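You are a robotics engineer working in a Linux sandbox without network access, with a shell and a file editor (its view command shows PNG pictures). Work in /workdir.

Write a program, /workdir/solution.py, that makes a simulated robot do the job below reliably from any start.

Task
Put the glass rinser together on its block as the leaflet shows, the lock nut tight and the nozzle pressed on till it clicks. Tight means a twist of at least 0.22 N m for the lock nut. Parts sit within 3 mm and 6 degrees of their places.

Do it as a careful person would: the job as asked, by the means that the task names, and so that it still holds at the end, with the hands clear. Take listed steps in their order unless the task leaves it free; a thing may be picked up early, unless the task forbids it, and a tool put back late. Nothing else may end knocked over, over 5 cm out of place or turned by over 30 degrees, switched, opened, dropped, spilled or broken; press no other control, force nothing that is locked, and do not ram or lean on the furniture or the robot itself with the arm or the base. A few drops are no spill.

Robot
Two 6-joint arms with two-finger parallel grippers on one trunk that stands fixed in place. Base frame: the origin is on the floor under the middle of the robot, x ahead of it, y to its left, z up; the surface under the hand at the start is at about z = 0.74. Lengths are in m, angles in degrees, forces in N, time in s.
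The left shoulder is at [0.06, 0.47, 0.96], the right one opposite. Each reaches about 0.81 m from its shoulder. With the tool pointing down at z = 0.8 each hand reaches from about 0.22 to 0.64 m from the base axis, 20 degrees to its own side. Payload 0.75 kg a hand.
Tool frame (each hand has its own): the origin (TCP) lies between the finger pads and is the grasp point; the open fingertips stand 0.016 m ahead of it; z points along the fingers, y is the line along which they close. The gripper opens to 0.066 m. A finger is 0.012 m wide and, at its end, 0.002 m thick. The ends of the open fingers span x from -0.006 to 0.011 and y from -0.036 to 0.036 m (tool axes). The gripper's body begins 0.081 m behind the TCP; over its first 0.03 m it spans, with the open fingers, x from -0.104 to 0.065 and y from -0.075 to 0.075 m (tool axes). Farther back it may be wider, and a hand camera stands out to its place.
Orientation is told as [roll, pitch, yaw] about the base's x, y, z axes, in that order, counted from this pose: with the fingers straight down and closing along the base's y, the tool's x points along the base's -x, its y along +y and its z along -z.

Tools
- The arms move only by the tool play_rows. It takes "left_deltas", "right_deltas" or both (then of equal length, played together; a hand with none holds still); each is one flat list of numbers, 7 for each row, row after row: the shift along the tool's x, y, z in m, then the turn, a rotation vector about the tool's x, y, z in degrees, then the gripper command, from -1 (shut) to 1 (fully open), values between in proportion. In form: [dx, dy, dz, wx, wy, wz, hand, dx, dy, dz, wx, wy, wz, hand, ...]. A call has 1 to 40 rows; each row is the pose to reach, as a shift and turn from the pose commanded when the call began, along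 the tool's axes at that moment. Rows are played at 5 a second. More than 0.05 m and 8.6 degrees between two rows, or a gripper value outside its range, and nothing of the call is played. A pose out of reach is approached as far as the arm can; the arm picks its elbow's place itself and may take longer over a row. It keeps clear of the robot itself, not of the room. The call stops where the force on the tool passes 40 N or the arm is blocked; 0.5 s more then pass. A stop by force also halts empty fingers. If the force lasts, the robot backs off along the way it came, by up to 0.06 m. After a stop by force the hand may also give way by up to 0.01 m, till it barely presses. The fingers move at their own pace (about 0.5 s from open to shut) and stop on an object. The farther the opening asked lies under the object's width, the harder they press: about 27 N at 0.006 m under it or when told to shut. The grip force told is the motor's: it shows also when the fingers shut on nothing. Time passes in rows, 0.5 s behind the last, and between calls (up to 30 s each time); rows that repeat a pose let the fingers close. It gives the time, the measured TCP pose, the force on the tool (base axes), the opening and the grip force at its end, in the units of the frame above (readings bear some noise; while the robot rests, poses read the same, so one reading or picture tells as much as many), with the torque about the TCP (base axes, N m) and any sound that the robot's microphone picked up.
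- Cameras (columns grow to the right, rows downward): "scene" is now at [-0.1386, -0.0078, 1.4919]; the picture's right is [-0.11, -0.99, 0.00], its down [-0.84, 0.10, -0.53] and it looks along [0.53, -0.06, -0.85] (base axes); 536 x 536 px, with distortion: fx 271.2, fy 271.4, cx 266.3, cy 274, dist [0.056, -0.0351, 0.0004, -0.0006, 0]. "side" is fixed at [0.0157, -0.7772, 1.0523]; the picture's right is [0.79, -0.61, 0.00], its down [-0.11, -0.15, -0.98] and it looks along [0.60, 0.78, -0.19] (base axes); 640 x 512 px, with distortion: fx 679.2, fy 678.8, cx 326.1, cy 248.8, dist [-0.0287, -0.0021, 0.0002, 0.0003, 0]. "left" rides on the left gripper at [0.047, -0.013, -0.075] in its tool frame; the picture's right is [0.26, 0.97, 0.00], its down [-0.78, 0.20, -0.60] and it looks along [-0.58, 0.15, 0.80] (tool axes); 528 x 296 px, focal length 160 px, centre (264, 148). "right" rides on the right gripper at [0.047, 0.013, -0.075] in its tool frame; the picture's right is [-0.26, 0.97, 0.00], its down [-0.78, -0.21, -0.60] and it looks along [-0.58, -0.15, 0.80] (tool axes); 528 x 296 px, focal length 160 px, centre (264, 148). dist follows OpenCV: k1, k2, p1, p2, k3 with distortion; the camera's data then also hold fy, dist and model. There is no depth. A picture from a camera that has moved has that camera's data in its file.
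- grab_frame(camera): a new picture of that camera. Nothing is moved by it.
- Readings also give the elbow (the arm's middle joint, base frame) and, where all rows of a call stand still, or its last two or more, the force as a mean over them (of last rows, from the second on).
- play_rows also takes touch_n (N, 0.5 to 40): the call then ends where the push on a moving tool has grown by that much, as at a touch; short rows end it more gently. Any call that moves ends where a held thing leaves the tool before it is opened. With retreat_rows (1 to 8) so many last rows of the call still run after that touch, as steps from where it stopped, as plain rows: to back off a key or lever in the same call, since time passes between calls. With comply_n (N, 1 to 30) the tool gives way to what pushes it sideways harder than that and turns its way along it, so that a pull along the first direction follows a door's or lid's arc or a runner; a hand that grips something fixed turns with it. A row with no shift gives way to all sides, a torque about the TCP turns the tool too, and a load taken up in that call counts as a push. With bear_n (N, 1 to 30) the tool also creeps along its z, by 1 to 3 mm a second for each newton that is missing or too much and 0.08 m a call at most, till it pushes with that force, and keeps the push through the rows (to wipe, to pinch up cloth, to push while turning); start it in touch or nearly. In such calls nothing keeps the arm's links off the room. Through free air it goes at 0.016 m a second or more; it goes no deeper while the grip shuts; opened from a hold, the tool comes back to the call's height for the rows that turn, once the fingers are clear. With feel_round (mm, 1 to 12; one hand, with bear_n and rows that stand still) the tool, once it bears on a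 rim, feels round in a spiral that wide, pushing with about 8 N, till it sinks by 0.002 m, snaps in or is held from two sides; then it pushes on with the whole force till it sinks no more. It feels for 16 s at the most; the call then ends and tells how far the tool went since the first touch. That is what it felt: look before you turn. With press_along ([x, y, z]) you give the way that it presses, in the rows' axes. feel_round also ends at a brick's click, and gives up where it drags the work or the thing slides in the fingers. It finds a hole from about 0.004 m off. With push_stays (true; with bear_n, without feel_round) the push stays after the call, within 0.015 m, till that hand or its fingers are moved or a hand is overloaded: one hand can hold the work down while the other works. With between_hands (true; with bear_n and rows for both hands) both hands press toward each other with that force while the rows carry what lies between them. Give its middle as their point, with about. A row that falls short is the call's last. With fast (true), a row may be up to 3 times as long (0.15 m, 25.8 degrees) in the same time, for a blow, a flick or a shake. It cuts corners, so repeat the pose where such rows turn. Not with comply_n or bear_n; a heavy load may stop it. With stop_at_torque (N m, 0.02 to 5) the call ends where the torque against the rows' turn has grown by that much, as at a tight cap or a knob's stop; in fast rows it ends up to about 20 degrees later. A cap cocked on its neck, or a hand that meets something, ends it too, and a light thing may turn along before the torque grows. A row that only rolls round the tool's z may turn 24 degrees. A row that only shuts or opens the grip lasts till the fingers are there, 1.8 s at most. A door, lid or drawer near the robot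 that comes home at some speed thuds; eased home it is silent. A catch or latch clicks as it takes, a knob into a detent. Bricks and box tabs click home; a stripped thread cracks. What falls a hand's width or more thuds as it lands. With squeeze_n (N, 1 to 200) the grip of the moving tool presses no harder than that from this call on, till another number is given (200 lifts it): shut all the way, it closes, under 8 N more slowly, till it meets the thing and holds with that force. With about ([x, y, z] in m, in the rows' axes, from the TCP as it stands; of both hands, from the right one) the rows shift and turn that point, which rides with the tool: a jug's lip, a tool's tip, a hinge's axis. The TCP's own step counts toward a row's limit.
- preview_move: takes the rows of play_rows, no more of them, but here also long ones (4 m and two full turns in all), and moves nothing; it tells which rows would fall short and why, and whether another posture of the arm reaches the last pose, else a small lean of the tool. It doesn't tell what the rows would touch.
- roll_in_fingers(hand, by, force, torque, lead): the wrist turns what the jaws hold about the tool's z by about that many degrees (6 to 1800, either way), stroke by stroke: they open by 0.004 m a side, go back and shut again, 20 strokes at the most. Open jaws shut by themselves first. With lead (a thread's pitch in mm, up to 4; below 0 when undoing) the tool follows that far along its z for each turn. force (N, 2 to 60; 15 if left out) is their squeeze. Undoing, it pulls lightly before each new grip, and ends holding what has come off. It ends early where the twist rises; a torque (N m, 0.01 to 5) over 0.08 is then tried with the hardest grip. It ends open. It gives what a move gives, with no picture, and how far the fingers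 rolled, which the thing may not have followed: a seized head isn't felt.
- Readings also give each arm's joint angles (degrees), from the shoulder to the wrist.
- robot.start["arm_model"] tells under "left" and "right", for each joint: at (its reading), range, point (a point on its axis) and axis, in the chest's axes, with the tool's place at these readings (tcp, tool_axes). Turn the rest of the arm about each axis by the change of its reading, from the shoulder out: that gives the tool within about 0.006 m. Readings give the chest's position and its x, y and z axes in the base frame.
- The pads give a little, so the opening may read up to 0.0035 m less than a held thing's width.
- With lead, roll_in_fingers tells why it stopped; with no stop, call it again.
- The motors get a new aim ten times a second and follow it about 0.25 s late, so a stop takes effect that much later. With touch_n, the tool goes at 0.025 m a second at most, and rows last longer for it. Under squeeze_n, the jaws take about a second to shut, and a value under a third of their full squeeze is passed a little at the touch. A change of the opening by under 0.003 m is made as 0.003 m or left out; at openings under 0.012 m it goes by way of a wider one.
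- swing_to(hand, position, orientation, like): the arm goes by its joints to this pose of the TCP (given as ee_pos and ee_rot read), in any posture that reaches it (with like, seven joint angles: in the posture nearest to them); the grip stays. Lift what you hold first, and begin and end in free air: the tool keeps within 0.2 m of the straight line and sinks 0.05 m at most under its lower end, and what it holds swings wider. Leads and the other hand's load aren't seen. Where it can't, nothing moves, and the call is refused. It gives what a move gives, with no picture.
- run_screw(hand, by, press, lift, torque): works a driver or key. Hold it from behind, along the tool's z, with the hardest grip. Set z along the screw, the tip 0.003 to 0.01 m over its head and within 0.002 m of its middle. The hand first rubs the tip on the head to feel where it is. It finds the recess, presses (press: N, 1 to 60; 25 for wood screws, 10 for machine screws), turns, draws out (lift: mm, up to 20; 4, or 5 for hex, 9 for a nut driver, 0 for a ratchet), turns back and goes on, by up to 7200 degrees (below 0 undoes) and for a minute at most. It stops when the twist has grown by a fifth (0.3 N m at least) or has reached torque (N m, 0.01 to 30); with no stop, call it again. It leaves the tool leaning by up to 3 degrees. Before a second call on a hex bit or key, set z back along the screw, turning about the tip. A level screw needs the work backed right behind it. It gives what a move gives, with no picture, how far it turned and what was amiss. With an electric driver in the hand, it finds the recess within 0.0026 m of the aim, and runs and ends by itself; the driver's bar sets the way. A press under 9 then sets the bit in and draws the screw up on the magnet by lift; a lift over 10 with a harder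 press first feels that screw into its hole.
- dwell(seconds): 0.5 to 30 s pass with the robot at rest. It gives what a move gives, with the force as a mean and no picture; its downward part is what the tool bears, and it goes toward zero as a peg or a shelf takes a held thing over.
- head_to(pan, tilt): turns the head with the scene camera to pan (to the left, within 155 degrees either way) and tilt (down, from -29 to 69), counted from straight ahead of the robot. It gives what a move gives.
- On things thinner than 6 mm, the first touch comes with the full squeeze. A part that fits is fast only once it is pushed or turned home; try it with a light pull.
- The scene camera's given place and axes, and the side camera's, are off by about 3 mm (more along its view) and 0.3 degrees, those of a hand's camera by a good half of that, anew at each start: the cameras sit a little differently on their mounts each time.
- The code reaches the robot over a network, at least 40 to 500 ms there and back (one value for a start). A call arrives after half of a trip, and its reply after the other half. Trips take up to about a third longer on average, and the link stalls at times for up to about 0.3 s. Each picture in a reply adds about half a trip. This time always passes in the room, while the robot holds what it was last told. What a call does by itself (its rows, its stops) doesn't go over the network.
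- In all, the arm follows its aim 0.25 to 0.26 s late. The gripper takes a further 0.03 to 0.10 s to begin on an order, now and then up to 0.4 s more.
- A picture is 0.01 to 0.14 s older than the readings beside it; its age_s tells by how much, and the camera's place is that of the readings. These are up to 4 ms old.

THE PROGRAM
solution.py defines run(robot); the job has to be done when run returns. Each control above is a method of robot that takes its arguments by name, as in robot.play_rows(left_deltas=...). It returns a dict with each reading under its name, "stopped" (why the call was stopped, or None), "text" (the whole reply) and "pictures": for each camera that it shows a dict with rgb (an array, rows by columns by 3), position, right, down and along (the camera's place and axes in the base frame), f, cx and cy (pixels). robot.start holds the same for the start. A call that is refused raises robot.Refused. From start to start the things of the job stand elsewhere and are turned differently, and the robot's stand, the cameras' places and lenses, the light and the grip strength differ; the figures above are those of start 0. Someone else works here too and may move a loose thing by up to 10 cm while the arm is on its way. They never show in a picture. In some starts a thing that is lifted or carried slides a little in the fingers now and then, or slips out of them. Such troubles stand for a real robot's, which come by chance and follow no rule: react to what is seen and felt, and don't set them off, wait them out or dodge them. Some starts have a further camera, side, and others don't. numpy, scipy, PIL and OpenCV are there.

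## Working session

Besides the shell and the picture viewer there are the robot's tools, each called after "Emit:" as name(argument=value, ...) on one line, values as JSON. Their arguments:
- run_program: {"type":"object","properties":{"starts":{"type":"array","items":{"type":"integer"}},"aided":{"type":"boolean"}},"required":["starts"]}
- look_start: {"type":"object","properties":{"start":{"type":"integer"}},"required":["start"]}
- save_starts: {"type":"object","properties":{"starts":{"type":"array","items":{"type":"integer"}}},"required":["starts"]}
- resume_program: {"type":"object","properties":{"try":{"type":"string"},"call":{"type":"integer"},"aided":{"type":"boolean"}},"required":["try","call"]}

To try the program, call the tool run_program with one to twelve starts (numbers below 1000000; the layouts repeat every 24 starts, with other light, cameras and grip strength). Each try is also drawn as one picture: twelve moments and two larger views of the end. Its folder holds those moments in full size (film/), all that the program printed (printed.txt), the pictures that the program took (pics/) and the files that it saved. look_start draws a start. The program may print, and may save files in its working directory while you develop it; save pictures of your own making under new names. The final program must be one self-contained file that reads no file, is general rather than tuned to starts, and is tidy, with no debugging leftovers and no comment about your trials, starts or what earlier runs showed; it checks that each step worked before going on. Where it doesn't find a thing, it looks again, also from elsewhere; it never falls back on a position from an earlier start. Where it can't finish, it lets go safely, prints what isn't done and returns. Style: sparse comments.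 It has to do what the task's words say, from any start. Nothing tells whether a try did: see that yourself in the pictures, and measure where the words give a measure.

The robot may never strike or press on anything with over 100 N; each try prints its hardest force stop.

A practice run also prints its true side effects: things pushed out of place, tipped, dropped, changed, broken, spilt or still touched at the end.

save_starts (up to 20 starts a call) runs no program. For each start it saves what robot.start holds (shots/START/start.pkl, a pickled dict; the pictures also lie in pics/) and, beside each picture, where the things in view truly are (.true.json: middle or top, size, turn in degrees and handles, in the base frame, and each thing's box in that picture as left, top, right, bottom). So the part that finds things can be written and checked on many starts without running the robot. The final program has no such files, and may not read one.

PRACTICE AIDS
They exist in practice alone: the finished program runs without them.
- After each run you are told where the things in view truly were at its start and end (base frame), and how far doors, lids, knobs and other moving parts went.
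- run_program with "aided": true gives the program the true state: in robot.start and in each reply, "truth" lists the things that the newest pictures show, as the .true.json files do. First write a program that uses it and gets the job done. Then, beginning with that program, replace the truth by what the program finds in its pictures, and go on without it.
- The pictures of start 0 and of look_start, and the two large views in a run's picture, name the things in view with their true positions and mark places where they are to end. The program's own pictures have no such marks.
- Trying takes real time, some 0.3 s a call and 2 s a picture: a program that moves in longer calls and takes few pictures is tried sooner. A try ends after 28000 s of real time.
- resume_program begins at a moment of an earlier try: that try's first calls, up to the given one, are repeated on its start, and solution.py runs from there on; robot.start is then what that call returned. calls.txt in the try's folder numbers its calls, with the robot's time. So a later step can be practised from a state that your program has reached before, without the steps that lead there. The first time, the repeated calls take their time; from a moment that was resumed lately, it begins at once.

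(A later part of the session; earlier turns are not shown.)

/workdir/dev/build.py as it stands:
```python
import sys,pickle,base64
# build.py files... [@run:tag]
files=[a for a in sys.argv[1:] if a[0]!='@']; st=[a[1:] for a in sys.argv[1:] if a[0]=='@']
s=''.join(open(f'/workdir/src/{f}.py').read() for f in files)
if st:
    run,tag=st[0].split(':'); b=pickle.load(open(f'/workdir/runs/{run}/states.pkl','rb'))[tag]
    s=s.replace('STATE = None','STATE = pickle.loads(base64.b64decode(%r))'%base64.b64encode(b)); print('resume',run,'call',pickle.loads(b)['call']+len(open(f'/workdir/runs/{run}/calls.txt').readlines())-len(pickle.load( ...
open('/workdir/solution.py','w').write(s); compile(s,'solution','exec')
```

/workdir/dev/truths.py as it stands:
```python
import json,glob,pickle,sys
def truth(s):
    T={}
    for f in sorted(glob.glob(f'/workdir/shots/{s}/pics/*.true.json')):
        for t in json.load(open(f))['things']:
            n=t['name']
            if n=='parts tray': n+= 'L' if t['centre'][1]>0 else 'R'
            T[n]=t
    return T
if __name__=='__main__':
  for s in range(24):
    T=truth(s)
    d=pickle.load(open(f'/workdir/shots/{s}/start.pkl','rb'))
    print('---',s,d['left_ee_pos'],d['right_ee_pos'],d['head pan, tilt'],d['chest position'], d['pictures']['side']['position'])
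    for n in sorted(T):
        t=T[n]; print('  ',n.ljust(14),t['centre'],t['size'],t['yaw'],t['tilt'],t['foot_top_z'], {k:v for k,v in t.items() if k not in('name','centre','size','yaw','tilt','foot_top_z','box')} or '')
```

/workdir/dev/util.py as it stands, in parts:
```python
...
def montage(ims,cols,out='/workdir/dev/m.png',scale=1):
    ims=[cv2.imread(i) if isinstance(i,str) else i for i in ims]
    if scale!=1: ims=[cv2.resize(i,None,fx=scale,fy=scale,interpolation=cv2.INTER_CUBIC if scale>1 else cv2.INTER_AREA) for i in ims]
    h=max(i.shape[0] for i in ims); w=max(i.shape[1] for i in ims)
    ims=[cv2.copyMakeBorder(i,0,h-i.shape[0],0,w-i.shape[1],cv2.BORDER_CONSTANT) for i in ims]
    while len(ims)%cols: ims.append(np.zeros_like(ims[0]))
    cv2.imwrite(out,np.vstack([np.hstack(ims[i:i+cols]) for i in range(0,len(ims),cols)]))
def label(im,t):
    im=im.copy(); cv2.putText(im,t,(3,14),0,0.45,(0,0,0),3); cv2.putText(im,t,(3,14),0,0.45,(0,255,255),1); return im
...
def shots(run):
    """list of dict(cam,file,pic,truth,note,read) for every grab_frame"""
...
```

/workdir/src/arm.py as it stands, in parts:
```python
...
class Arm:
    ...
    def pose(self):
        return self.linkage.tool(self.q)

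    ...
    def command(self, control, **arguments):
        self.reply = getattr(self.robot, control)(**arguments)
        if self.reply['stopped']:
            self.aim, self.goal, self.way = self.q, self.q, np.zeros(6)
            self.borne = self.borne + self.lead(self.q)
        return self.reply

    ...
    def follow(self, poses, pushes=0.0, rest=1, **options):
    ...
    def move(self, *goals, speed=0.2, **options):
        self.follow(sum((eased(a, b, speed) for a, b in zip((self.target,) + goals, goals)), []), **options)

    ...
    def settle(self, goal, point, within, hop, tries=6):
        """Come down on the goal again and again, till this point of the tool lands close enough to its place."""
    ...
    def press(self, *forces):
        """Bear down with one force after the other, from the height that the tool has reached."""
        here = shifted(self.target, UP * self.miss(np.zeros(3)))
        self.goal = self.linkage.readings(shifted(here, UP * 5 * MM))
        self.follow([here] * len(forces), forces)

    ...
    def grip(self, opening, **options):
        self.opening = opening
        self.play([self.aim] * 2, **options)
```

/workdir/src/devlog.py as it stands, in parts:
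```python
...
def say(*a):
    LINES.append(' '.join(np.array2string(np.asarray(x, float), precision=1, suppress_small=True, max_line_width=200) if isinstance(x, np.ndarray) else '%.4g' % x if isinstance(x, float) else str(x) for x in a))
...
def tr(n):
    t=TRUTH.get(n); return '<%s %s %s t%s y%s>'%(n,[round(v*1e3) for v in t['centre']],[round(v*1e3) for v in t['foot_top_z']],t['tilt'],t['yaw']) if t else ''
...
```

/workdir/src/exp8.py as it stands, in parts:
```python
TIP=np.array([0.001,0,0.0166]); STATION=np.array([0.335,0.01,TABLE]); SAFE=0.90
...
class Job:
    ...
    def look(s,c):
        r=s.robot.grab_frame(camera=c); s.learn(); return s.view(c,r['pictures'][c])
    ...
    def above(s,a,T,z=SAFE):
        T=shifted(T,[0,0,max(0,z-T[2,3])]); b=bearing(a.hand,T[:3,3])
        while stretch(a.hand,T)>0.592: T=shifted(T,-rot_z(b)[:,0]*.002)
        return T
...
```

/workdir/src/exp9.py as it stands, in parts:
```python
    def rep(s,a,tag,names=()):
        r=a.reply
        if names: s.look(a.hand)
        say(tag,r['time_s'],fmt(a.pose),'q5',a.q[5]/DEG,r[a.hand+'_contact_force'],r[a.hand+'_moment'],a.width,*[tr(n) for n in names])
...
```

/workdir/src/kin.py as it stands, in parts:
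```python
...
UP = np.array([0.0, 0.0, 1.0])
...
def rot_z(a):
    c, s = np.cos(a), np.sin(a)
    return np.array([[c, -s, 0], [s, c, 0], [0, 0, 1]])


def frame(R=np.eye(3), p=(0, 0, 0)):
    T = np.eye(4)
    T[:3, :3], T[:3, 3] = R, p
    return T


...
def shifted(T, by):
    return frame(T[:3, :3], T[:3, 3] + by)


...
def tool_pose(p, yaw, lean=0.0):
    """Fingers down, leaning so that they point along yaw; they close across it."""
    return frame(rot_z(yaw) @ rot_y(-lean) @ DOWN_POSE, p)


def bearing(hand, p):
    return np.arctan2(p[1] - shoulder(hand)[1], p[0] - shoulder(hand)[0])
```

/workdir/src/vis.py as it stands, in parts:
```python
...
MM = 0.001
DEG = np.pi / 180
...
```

```bash
cd /workdir; cat runs/021_start1/dev.txt | sed 's/  */ /g' | cut -c1-270 | head -30; cd src; cat > exp13.py <<'E'
    def go(s):
        a=s.arms['right']; t=s.T['nozzle']; s.look('right'); N=('nozzle','plunger','star','boot')
        c=s.T['nut'].pose[:3,3]*[1,1,0]; say('axis',c*1e3,tr('nut'))
        for k,(d,f) in enumerate((((0,0),0),((0,0),10),((.002,.002),0))):
            T=tool_pose(c+UP*(.848+TIP[2])+[*d,0],bearing('right',c)); a.grip(.03); a.move(s.above(a,T,.885))
            for yaw in (0,90):
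                T2=T@frame(rot_z(yaw*DEG)); a.move(shifted(T2,UP*.008)); a.settle(T2,TIP*[0,0,1],.4*MM,UP*.008); a.grip(0,squeeze_n=15)
                if f: a.press(5,f,f); a.press(5,0,-3)
                s.rep(a,'held',N[:2]); a.grip(.03); s.rep(a,'let go',N)
        a.command('dwell',seconds=20); s.rep(a,'later',N)
        a.grip(0,squeeze_n=15); a.move(shifted(a.target,UP*.006),speed=.02); s.rep(a,'pulled',N+('nut',))
E
python3 ../dev/build.py kin vis shapes arm devlog exp8 exp9 exp10 exp13 @020_start1:end
```

```text
press 2 809.5 [350. 14.3 871. ] tilt [3. 2.7] q5 5.472 [-0.4, -1.0, 4.9] [0.07, -0.02, -0.07] 0.0157 <nozzle [350, 15, 861] [848, 874] t4 y-59.0> <plunger [349, 16, 827] [799, 854] t3 y87.0>
press 4 811.4 [350.2 14.4 870.8] tilt [3. 2.7] q5 5.458 [1.8, 3.3, 7.5] [-0.04, 0.07, 0.09] 0.0157 <nozzle [350, 15, 861] [848, 874] t4 y-59.0> <plunger [349, 16, 827] [799, 854] t3 y87.0>
press 6 813.2 [349.4 12.8 870.1] tilt [2.9 2.4] q5 5.495 [-2.4, -3.9, 8.5] [0.07, -0.02, -0.01] 0.0157 <nozzle [349, 14, 860] [847, 873] t3 y-59.0> <plunger [349, 15, 827] [799, 854] t4 y87.0>
press 8 815.1 [349.4 12.9 870. ] tilt [2.9 2.4] q5 5.5 [-2.1, -3.9, 10.6] [0.05, -0.01, 0.04] 0.0157 <nozzle [349, 14, 860] [847, 873] t3 y-59.0> <plunger [349, 15, 827] [799, 854] t4 y87.0>
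press 10 816.9 [349.5 13.1 869.3] tilt [2.9 2.4] q5 5.504 [-2.1, -1.8, 12.1] [0.06, -0.01, -0.04] 0.0157 <nozzle [349, 14, 860] [847, 872] t3 y-59.0> <plunger [349, 15, 827] [799, 854] t4 y87.0>
 ! 12 heard: snap
press 13 818.7 [348.8 12.9 864.6] tilt [2.7 2.3] q5 5.446 [0.1, 2.8, 15.8] [0.02, 0.11, 0.01] 0.0157 <nozzle [348, 13, 856] [843, 869] t3 y-58.0> <plunger [348, 15, 827] [799, 854] t3 y90.0>
press 16 820.5 [348.4 13.4 861.3] tilt [2.5 2.3] q5 5.462 [1.2, 2.9, 18.1] [-0.04, 0.15, 0.0] 0.0151 <nozzle [348, 14, 856] [843, 869] t3 y-53.0> <plunger [348, 15, 827] [799, 854] t2 y94.0>
press 20 822.3 [348. 13.3 858. ] tilt [2.5 2.4] q5 5.465 [1.7, 3.0, 21.8] [-0.17, 0.17, -0.07] 0.0151 <nozzle [347, 14, 853] [840, 866] t2 y-54.0> <plunger [348, 15, 824] [796, 851] t3 y94.0>
press 24 824.1 [348.1 13.6 857.7] tilt [2.6 2.4] q5 5.551 [1.5, 4.6, 29.0] [-0.17, 0.24, 0.02] 0.0151 <nozzle [347, 14, 853] [840, 865] t2 y-54.0> <plunger [348, 15, 823] [796, 851] t2 y94.0>
 released <nozzle [349, 15, 856] [844, 869] t1 y-56.0> <body [348, 16, 791] [766, 816] t0 y-90.0>
<nozzle [349, 15, 856] [844, 869] t1 y-56.0> <plunger [349, 16, 827] [799, 854] t2 y92.0> <star [347, 13, 840] [834, 845] t2 y-140.0>
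wall 75 sim 829.3
resume 020_start1 call 535
```

Emit:
resume_program(try="020_start1", call=535, aided=true)

```text
start 1: the program ran to its end; ended at 1018 s after 72 calls; force stops 0; side effects: gr star is still touched; gr nozzle is still touched; picture: runs/022_start1/film.png
truly, at the start (base frame, m): holding block middle [0.511, 0.049, 0.76], turned -92.0 degrees; valve body middle [0.477, 0.183, 0.769], turned -56.0 degrees; valve ball middle [0.582, 0.268, 0.75], turned -23.0 degrees; valve spring middle [0.558, 0.424, 0.749], turned 87.0 degrees; plunger middle [0.423, 0.304, 0.771], turned 132.0 degrees; rubber seal middle [0.538, 0.257, 0.755], turned -90.0 degrees; drip dish middle [0.594, -0.199, 0.754], turned -88.0 degrees; fibre washer middle [0.538, 0.179, 0.754], turned -90.0 degrees; rubber boot middle [0.396, 0.396, 0.748], turned 135.0 degrees; press star middle [0.47, -0.113, 0.76], turned -88.0 degrees; lock nut middle [0.579, 0.339, 0.75], turned -144.0 degrees; spray nozzle middle [0.465, -0.225, 0.756], turned -88.0 degrees; parts tray middle [0.538, -0.162, 0.751], turned -88.0 degrees; parts tray middle [0.538, 0.255, 0.748], turned -90.0 degrees
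truly, at the end (base frame, m): holding block middle [0.348, 0.017, 0.76], turned -88.0 degrees; valve body middle [0.348, 0.016, 0.791], turned -90.0 degrees; plunger middle [0.349, 0.017, 0.834], turned 89.0 degrees; drip dish middle [0.348, 0.017, 0.81], turned -61.0 degrees; fibre washer middle [0.348, 0.017, 0.805], turned 126.0 degrees; rubber boot middle [0.349, 0.016, 0.827], turned 88.0 degrees; press star middle [0.347, 0.016, 0.847], turned -151.0 degrees; lock nut middle [0.348, 0.016, 0.813], turned 151.0 degrees; spray nozzle middle [0.35, 0.017, 0.864], turned -59.0 degrees; parts tray middle [0.538, 0.255, 0.748], turned -90.0 degrees; parts tray middle [0.538, -0.162, 0.751], turned -88.0 degrees
```

```bash
cd /workdir; cat runs/022_start1/dev.txt | grep -v settle | sed 's/  */ /g; s/q5 .*\] 0.0[0-9]* </</' | cut -c1-270 | head -30
```

```text
axis [347.6 14.7 0. ] <nut [348, 16, 813] [807, 819] t0 y150.0>
held 890 [348.2 14. 861.3] tilt [0.1 0.1] <nozzle [348, 15, 856] [843, 869] t2 y-54.0> <plunger [348, 16, 826] [799, 854] t2 y93.0>
let go 891.9 [347.6 12.9 861.2] tilt [-0.1 -0.2] <nozzle [345, 15, 856] [843, 869] t5 y-55.0> <plunger [347, 16, 827] [799, 854] t3 y92.0> <star [343, 13, 839] [832, 846] t3 y-144.0> <boot [347, 16, 827] [819, 835] t0 y91.0>
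held 905.7 [347.7 13.6 863.7] tilt [-0.1 -0.1] <nozzle [345, 16, 856] [843, 869] t4 y-57.0> <plunger [347, 16, 827] [799, 854] t2 y91.0>
let go 907.6 [348.1 14. 860.6] tilt [0. 0.1] <nozzle [346, 16, 856] [843, 869] t4 y-57.0> <plunger [347, 16, 826] [799, 853] t2 y91.0> <star [343, 14, 839] [833, 845] t2 y-145.0> <boot [347, 16, 827] [819, 835] t0 y91.0>
held 925 [348.1 14.2 859.9] tilt [-0.1 0.3] <nozzle [347, 13, 855] [842, 868] t3 y-61.0> <plunger [347, 15, 825] [798, 853] t4 y87.0>
let go 926.8 [349.1 14.5 860.7] tilt [0. 0.5] <nozzle [348, 16, 856] [843, 868] t1 y-60.0> <plunger [348, 16, 826] [799, 853] t0 y87.0> <star [344, 14, 839] [835, 844] t0 y-149.0> <boot [348, 16, 827] [817, 836] t4 y88.0>
held 950.3 [347.5 13.9 860. ] tilt [-0.1 0.1] <nozzle [347, 15, 855] [843, 867] t0 y-64.0> <plunger [348, 16, 826] [799, 853] t2 y83.0>
let go 952.1 [348.1 14.7 860.7] tilt [-0. 0.3] <nozzle [348, 17, 856] [843, 868] t1 y-62.0> <plunger [348, 17, 826] [799, 853] t0 y86.0> <star [345, 15, 839] [835, 844] t0 y-152.0> <boot [348, 16, 827] [819, 835] t0 y88.0>
held 968.4 [349.3 15. 862.3] tilt [-0.3 -0.3] <nozzle [349, 16, 856] [843, 868] t2 y-52.0> <plunger [348, 16, 827] [799, 854] t2 y95.0>
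let go 970.2 [349.7 15.5 861.8] tilt [-0.1 -0.1] <nozzle [350, 15, 856] [843, 869] t2 y-53.0> <plunger [349, 16, 826] [799, 854] t3 y95.0> <star [346, 13, 839] [833, 846] t3 y-143.0> <boot [348, 16, 827] [819, 835] t0 y89.0>
held 990.6 [350. 15.9 863.5] tilt [-0.3 0.1] <nozzle [351, 16, 856] [843, 869] t4 y-57.0> <plunger [349, 16, 827] [799, 854] t4 y90.0>
let go 992.4 [350.9 15.4 863.1] tilt [ 0.1 -0.1] <nozzle [351, 16, 856] [843, 869] t3 y-57.0> <plunger [349, 16, 827] [799, 854] t3 y91.0> <star [347, 14, 840] [832, 847] t3 y-147.0> <boot [349, 16, 827] [819, 835] t0 y89.0>
later 1014 [350.4 14.8 860.7] tilt [-0. -0.3] <nozzle [350, 15, 855] [843, 868] t1 y-57.0> <plunger [349, 16, 826] [799, 853] t2 y91.0> <star [347, 13, 839] [834, 845] t1 y-147.0> <boot [349, 16, 827] [819, 835] t0 y88.0>
pulled 1018 [350.5 15.5 868.9] tilt [-0.1 -0. ] <nozzle [350, 17, 864] [851, 876] t1 y-59.0> <plunger [349, 17, 834] [807, 861] t2 y89.0> <star [347, 16, 847] [842, 853] t2 y-151.0> <boot [349, 16, 827] [819, 835] t0 y88.0> <nut [348, 16, 813] [807, 819] t0 y151.0>
wall 190 sim 1017.5
```

```bash
cd /workdir/src; cat > exp12.py <<'E'
    def go(s):
        a=s.arms['right']; t=s.T['nozzle']; N=('nozzle','plunger'); T=a.target
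        for f in (0,5,10,15): a.follow([shifted(a.target,UP*(a.pose-a.target)[2,3])]*3,f); s.rep(a,'press %d'%f,N)
        a.move(shifted(T,-UP*.002),speed=.02); s.rep(a,'eased',N)
        for f in (2,6,10,14): a.press(f,f); s.rep(a,'press %d'%f,N)
        a.move(shifted(T,UP*.012),speed=.03); s.rep(a,'off',N); a.settle(shifted(T,UP*.0065),t.pose[:3,3],.5*MM,UP*.008); a.move(T,speed=.02); s.rep(a,'on',N)
        for f in (2,6,10,14,17): a.press(f,f); s.rep(a,'press %d'%f,N)
E
python3 ../dev/build.py kin vis shapes arm devlog exp8 exp9 exp10 exp12 @018_start1:press
```

```text
resume 018_start1 call 477
```

Emit:
resume_program(try="018_start1", call=477, aided=true)

```text
start 1: the program ran to its end; ended at 845 s after 35 calls; force stops 0; side effects: gr star is still touched; gr nozzle is still touched; picture: runs/023_start1/film.png
truly, at the start (base frame, m): holding block middle [0.511, 0.049, 0.76], turned -92.0 degrees; valve body middle [0.477, 0.183, 0.769], turned -56.0 degrees; valve ball middle [0.582, 0.268, 0.75], turned -23.0 degrees; valve spring middle [0.558, 0.424, 0.749], turned 87.0 degrees; plunger middle [0.423, 0.304, 0.771], turned 132.0 degrees; rubber seal middle [0.538, 0.257, 0.755], turned -90.0 degrees; drip dish middle [0.594, -0.199, 0.754], turned -88.0 degrees; fibre washer middle [0.538, 0.179, 0.754], turned -90.0 degrees; rubber boot middle [0.396, 0.396, 0.748], turned 135.0 degrees; press star middle [0.47, -0.113, 0.76], turned -88.0 degrees; lock nut middle [0.579, 0.339, 0.75], turned -144.0 degrees; spray nozzle middle [0.465, -0.225, 0.756], turned -88.0 degrees; parts tray middle [0.538, -0.162, 0.751], turned -88.0 degrees; parts tray middle [0.538, 0.255, 0.748], turned -90.0 degrees
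truly, at the end (base frame, m): holding block middle [0.348, 0.016, 0.76], turned -88.0 degrees; plunger middle [0.348, 0.016, 0.823], turned 94.0 degrees; drip dish middle [0.348, 0.017, 0.81], turned -57.0 degrees; fibre washer middle [0.349, 0.017, 0.805], turned 131.0 degrees; rubber boot middle [0.348, 0.017, 0.825], turned 89.0 degrees; press star middle [0.346, 0.013, 0.836], turned -139.0 degrees; lock nut middle [0.348, 0.016, 0.813], turned -177.0 degrees; spray nozzle middle [0.347, 0.015, 0.852], turned -54.0 degrees; parts tray middle [0.538, 0.255, 0.748], turned -90.0 degrees; parts tray middle [0.538, -0.162, 0.751], turned -88.0 degrees
```

```bash
cd /workdir; cat runs/023_start1/dev.txt | grep -v settle | sed 's/  */ /g' | cut -c1-270 | head -30
```

```text
press 0 809.3 [350.6 15.7 874.4] tilt [3.3 3. ] q5 5.505 [1.3, 3.0, -1.7] [0.09, -0.02, -0.01] 0.0157 <nozzle [350, 16, 865] [852, 877] t4 y-59.0> <plunger [349, 16, 827] [799, 854] t4 y86.0>
press 5 811.3 [349.8 14.5 874.7] tilt [2.9 2.8] q5 5.467 [3.2, 5.9, -0.6] [0.0, 0.0, 0.0] 0.0157 <nozzle [349, 15, 865] [852, 878] t4 y-59.0> <plunger [349, 16, 827] [799, 854] t3 y86.0>
press 10 813.4 [348.6 12.5 874.7] tilt [2.6 2.2] q5 5.46 [-1.3, -2.1, 1.1] [0.04, -0.03, 0.0] 0.0157 <nozzle [348, 13, 865] [852, 877] t3 y-59.0> <plunger [348, 15, 827] [799, 854] t3 y87.0>
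press 15 815.4 [348.7 12.4 871.7] tilt [2.6 2.4] q5 5.421 [3.1, 4.9, 4.5] [-0.03, 0.05, -0.04] 0.0157 <nozzle [348, 13, 862] [849, 875] t3 y-59.0> <plunger [348, 15, 827] [799, 854] t3 y88.0>
eased 817.4 [350.3 14. 871.3] tilt [3.1 2.6] q5 5.491 [-1.5, -1.5, 5.2] [-0.06, 0.09, 0.01] 0.0157 <nozzle [350, 15, 862] [849, 874] t4 y-59.0> <plunger [349, 16, 827] [799, 854] t4 y88.0>
press 2 819.2 [350.9 14.4 870.6] tilt [3.3 2.8] q5 5.499 [1.9, 2.9, 7.1] [0.01, 0.01, -0.04] 0.0157 <nozzle [351, 15, 861] [848, 874] t4 y-59.0> <plunger [349, 16, 827] [799, 854] t4 y88.0>
press 6 821.1 [350.1 13. 870.3] tilt [3.1 2.5] q5 5.463 [-1.9, -3.1, 8.5] [0.05, 0.06, 0.02] 0.0157 <nozzle [350, 14, 861] [848, 874] t4 y-59.0> <plunger [349, 15, 827] [799, 854] t4 y88.0>
press 10 822.9 [349.1 12.5 869.3] tilt [2.7 2.3] q5 5.468 [-2.5, -3.7, 12.4] [0.09, 0.01, 0.01] 0.0157 <nozzle [349, 13, 859] [847, 872] t3 y-59.0> <plunger [349, 15, 827] [799, 854] t4 y89.0>
 ! 17 heard: snap
press 14 824.7 [347.9 12.3 863.8] tilt [2.2 1.9] q5 5.47 [-2.8, -2.6, 13.8] [0.11, -0.03, -0.05] 0.0157 <nozzle [347, 13, 856] [843, 869] t3 y-57.0> <plunger [348, 15, 827] [799, 854] t4 y92.0>
off 827.2 [350.3 14.5 880.8] tilt [2.8 2.2] q5 5.463 [-0.1, -0.3, -3.2] [0.1, 0.02, -0.06] 0.0157 <nozzle [350, 15, 874] [861, 887] t4 y-56.0> <plunger [350, 17, 844] [817, 872] t3 y92.0>
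on 835.6 [349. 14.5 868.5] tilt [2.9 2.3] q5 5.498 [-1.9, -2.1, 1.6] [0.02, -0.02, 0.07] 0.0157 <nozzle [349, 15, 862] [849, 874] t3 y-56.0> <plunger [349, 16, 832] [805, 859] t2 y92.0>
press 2 837.5 [348.7 14.3 866. ] tilt [2.9 2.4] q5 5.451 [-0.8, 1.6, 2.7] [-0.07, 0.01, 0.07] 0.0157 <nozzle [348, 15, 859] [846, 872] t3 y-56.0> <plunger [349, 16, 829] [802, 857] t2 y92.0>
press 6 839.3 [348.6 14.4 862.9] tilt [2.9 2.5] q5 5.451 [1.9, 4.9, 9.9] [-0.03, 0.11, 0.05] 0.0157 <nozzle [348, 15, 856] [843, 869] t2 y-56.0> <plunger [348, 16, 827] [799, 854] t2 y92.0>
press 10 841.1 [348.1 14. 861.5] tilt [2.7 2.4] q5 5.505 [-1.9, -1.1, 15.2] [0.09, 0.04, 0.06] 0.0151 <nozzle [347, 15, 856] [843, 868] t3 y-54.0> <plunger [348, 16, 827] [799, 854] t2 y94.0>
press 14 843 [347.5 13.9 858.1] tilt [2.5 2.3] q5 5.486 [-0.4, 0.0, 14.5] [0.15, 0.05, 0.07] 0.0151 <nozzle [347, 15, 853] [840, 866] t3 y-54.0> <plunger [348, 16, 824] [796, 851] t2 y94.0>
press 17 844.8 [347.7 14.1 857.6] tilt [2.6 2.3] q5 5.597 [1.5, 1.9, 20.6] [0.07, 0.15, 0.04] 0.0151 <nozzle [347, 15, 852] [840, 865] t3 y-54.0> <plunger [348, 16, 823] [796, 851] t2 y94.0>
wall 85 sim 844.8
```

```bash
cd /workdir/dev; cat > c6.py <<'E'
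from core import *
ims=[]
for r in ('007_start7','007_start14','007_start20','007_start5','012_start2','012_start3'):
    S=[s for s in shots(r) if s['cam']=='left']
    if r=='007_start7':
        for s in S[:12]: print(s['call'],s['read']['left_ee_pos'],s['read']['left_ee_rot'])
    for i in (0,1): ims.append(label(cv2.imread(S[i]['file']),r+' '+str(S[i]['call'])))
montage(ims,3)
E
python3 c6.py
```

```text
3 [0.4184, 0.3005, 0.9183] [0.0, 1.7, -25.1]
7 [0.4223, 0.0997, 0.8192] [-0.1, 0.6, -45.4]
9 [0.4179, 0.074, 0.8155] [-1.1, 0.8, -95.4]
11 [0.4182, 0.1012, 0.8184] [0.1, -22.8, -46.3]
15 [0.6192, 0.2686, 0.7932] [0.0, -3.2, -20.0]
17 [0.6263, 0.241, 0.7898] [1.9, -1.6, -69.8]
19 [0.6118, 0.2661, 0.7882] [-0.2, -22.3, -20.7]
23 [0.4578, 0.3008, 0.7977] [0.1, 0.4, -23.0]
25 [0.4608, 0.2746, 0.7929] [-0.9, 0.9, -72.8]
27 [0.4539, 0.3013, 0.7997] [-0.1, -23.2, -23.3]
31 [0.4157, 0.245, 0.8262] [-0.2, 0.5, -32.2]
33 [0.4164, 0.2184, 0.8209] [-0.8, 1.0, -81.8]
```

View /workdir/dev/m.png

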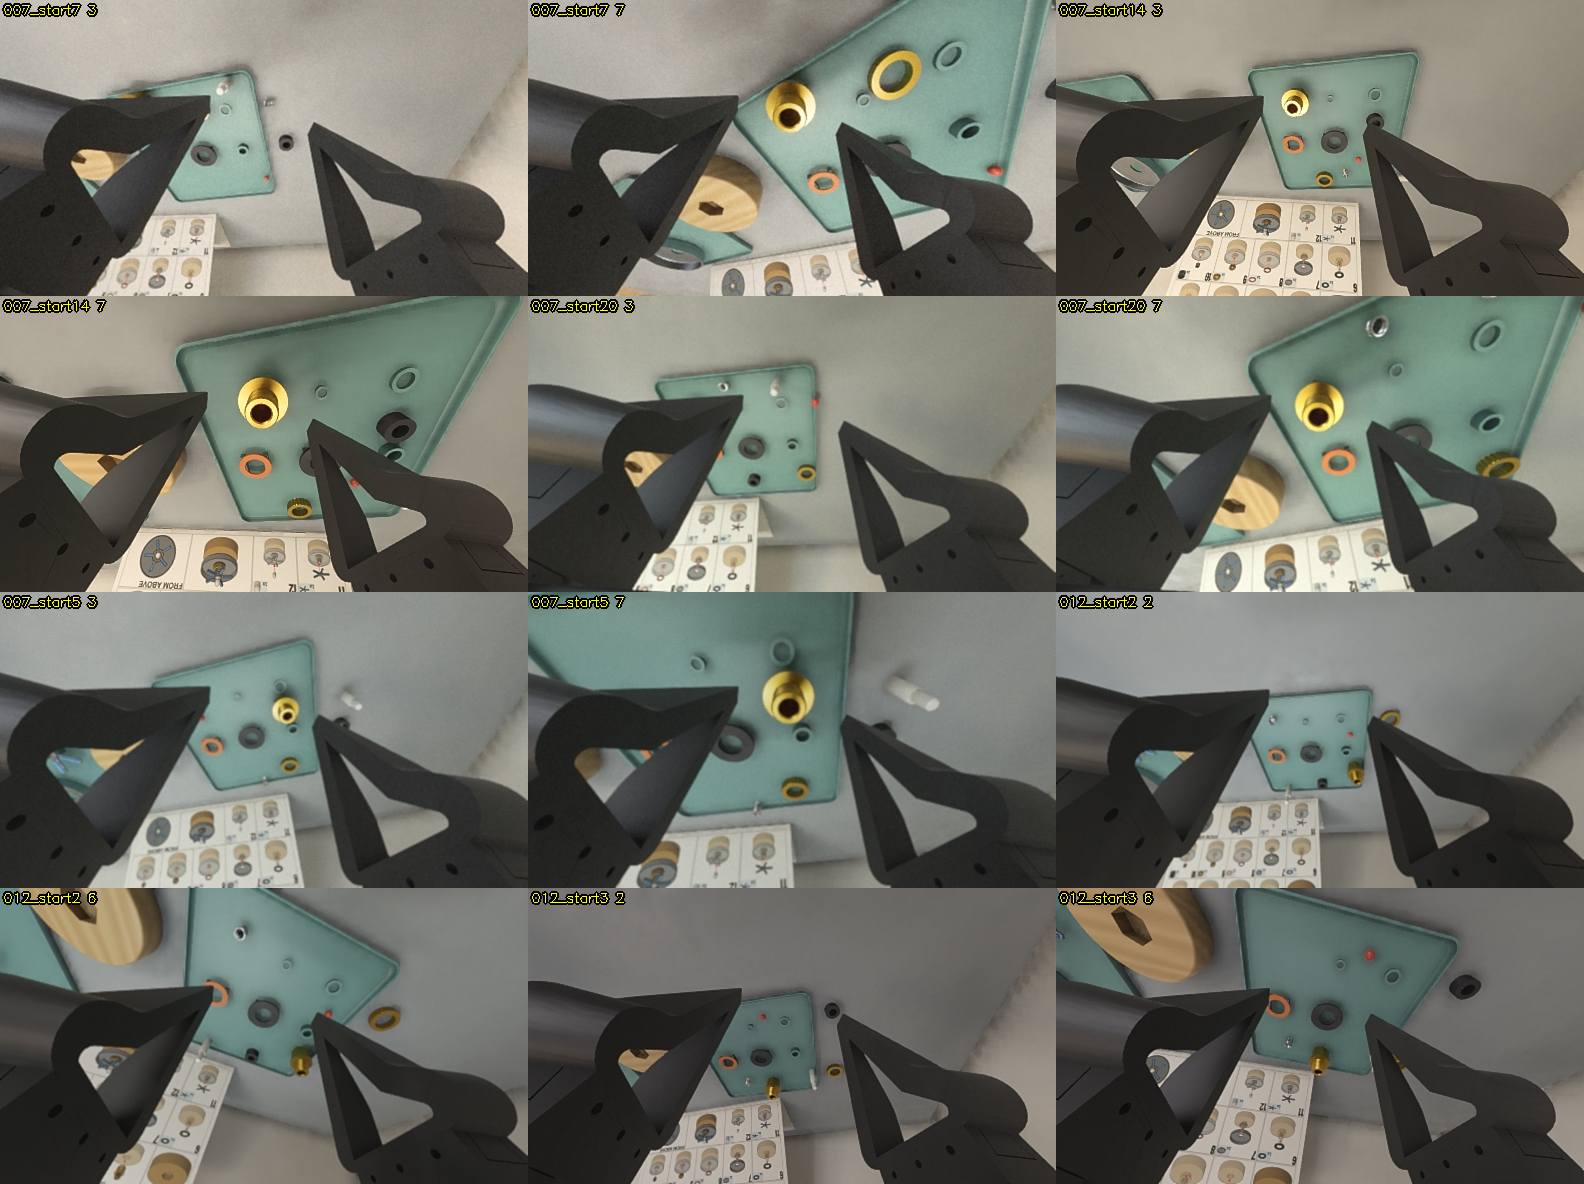

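```bash
cd /workdir; ls; ls src dev runs; wc -l src/*.py dev/*.py; cat src/kin.py
```

```text
dev
pics
runs
shots
solution.py
src
start0
dev:
a1.py
a2.py
a3.py
a4.py
a5.py
a6.py
a7.py
a8.py
b1.py
b10.py
b11.py
b12.py
b13.py
b14.py
b2.pkl
b2.py
b3.py
b4.pkl
b4.py
b5.py
b6.py
b7.py
b8.py
b9.py
build.py
c1.py
c2.py
c3.py
c4.py
c5.py
c6.py
core.py
fit0.py
l.png
m.png
m1.png
m2.png
mask_left.png
mask_right.png
mounts.pkl
t2.py
tp.pkl
truths.py
util.py

runs:
003_start7
004_start0
005_start0
005_start1
005_start2
005_start4
006_start24
006_start25
007_start1
007_start10
007_start14
007_start20
007_start4
007_start5
007_start6
007_start7
008_start1
008_start4
008_start6
009_start4
010_start1
010_start4
011_start1
011_start2
011_start4
012_start1
012_start2
012_start3
013_start1
014_start1
015_start1
016_start1
017_start1
018_start1
019_start1
020_start1
021_start1
022_start1
023_start1

src:
arm.py
devlog.py
exp1.py
exp10.py
exp11.py
exp12.py
exp13.py
exp2.py
exp3.py
exp4.py
exp5.py
exp6.py
exp7.py
exp8.py
exp9.py
kin.py
shapes.py
simplearm.py
vis.py
   131 src/arm.py
    33 src/devlog.py
    27 src/exp1.py
    15 src/exp10.py
    20 src/exp11.py
     7 src/exp12.py
    11 src/exp13.py
    28 src/exp2.py
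    28 src/exp3.py
    18 src/exp4.py
    14 src/exp5.py
   113 src/exp6.py
    25 src/exp7.py
   118 src/exp8.py
    36 src/exp9.py
   104 src/kin.py
    49 src/shapes.py
    26 src/simplearm.py
   343 src/vis.py
     9 dev/a1.py
    10 dev/a2.py
     9 dev/a3.py
     8 dev/a4.py
    63 dev/a5.py
    13 dev/a6.py
    16 dev/a7.py
    41 dev/a8.py
    54 dev/b1.py
    16 dev/b10.py
    18 dev/b11.py
    26 dev/b12.py
    17 dev/b13.py
     9 dev/b14.py
    49 dev/b2.py
    10 dev/b3.py
    19 dev/b4.py
    30 dev/b5.py
     9 dev/b6.py
    25 dev/b7.py
    12 dev/b8.py
    11 dev/b9.py
     8 dev/build.py
    15 dev/c1.py
    11 dev/c2.py
    12 dev/c3.py
    10 dev/c4.py
    12 dev/c5.py
     8 dev/c6.py
    34 dev/core.py
    54 dev/fit0.py
    14 dev/t2.py
    16 dev/truths.py
    48 dev/util.py
  1862 total
import numpy as np
import cv2
from scipy.spatial.transform import Rotation

# ---------------------------------------------------------------- geometry
UP = np.array([0.0, 0.0, 1.0])
DOWN_POSE = np.diag([-1.0, 1.0, -1.0])
SIDE = {'left': 1.0, 'right': -1.0}
UPPER, CRANK, FORE, HAND = 0.30585, np.radians(11.227), 0.3, 0.1997


def rot(vector):
    return cv2.Rodrigues(np.asarray(vector, float))[0]


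def rotvec(R):
    return Rotation.from_matrix(R).as_rotvec()


def rot_y(a):
    c, s = np.cos(a), np.sin(a)
    return np.array([[c, 0, s], [0, 1, 0], [-s, 0, c]])


def rot_z(a):
    c, s = np.cos(a), np.sin(a)
    return np.array([[c, -s, 0], [s, c, 0], [0, 0, 1]])


def frame(R=np.eye(3), p=(0, 0, 0)):
    T = np.eye(4)
    T[:3, :3], T[:3, 3] = R, p
    return T


def inverse(T):
    return frame(T[:3, :3].T, -T[:3, :3].T @ T[:3, 3])


def apply(T, points):
    return np.asarray(points) @ T[:3, :3].T + T[:3, 3]


def shifted(T, by):
    return frame(T[:3, :3], T[:3, 3] + by)


def wrap(angle, period=2 * np.pi):
    return (angle + period / 2) % period - period / 2


def unit(v):
    return v / np.maximum(np.linalg.norm(v, axis=-1, keepdims=True), 1e-12)


def shoulder(hand):
    return np.array([0.06, 0.47 * SIDE[hand], 0.96])


def chain(hand, q):
    """Tool frame, and the points and axes of the six joints."""
    p = shoulder(hand)
    R1 = rot_z(q[0])
    elbow = p + R1 @ rot_y(q[1] + CRANK)[:, 2] * UPPER
    R3 = R1 @ rot_y(q[1] + q[2])
    wrist = elbow + R3[:, 2] * FORE
    R5 = R3 @ rot_z(q[3]) @ rot_y(q[4])
    tool = frame(R5 @ rot_z(q[5]), wrist + R5[:, 2] * HAND)
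    points = np.array([p, p, elbow, wrist, wrist, wrist])
    axes = np.array([UP, R1[:, 1], R1[:, 1], R3[:, 2], R5[:, 1], R5[:, 2]])
    return tool, points, axes


def forward(hand, q):
    return chain(hand, q)[0]


def stretch(hand, T):
    return np.linalg.norm(T[:3, 3] - HAND * T[:3, 2] - shoulder(hand))


def joints(hand, T):
    w = T[:3, 3] - HAND * T[:3, 2] - shoulder(hand)
    d = min(np.linalg.norm(w), UPPER + FORE - 1e-6)
    q0 = np.arctan2(w[1], w[0])
    bend = np.arccos((d * d - UPPER ** 2 - FORE ** 2) / (2 * UPPER * FORE))
    lean = np.arctan2(np.hypot(w[0], w[1]), w[2]) - np.arctan2(FORE * np.sin(bend), UPPER + FORE * np.cos(bend))
    M = (rot_z(q0) @ rot_y(lean + bend)).T @ T[:3, :3]
    return np.array([q0, lean - CRANK, bend + CRANK, np.arctan2(M[1, 2], M[0, 2]),
                     np.arccos(np.clip(M[2, 2], -1, 1)), np.arctan2(M[2, 1], -M[2, 0])])


def read_pose(reply, hand):
    R = Rotation.from_euler('xyz', reply[hand + '_ee_rot'], degrees=True).as_matrix()
    return frame(R @ DOWN_POSE, reply[hand + '_ee_pos'])


def tool_pose(p, yaw, lean=0.0):
    """Fingers down, leaning so that they point along yaw; they close across it."""
    return frame(rot_z(yaw) @ rot_y(-lean) @ DOWN_POSE, p)


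def bearing(hand, p):
    return np.arctan2(p[1] - shoulder(hand)[1], p[0] - shoulder(hand)[0])
```

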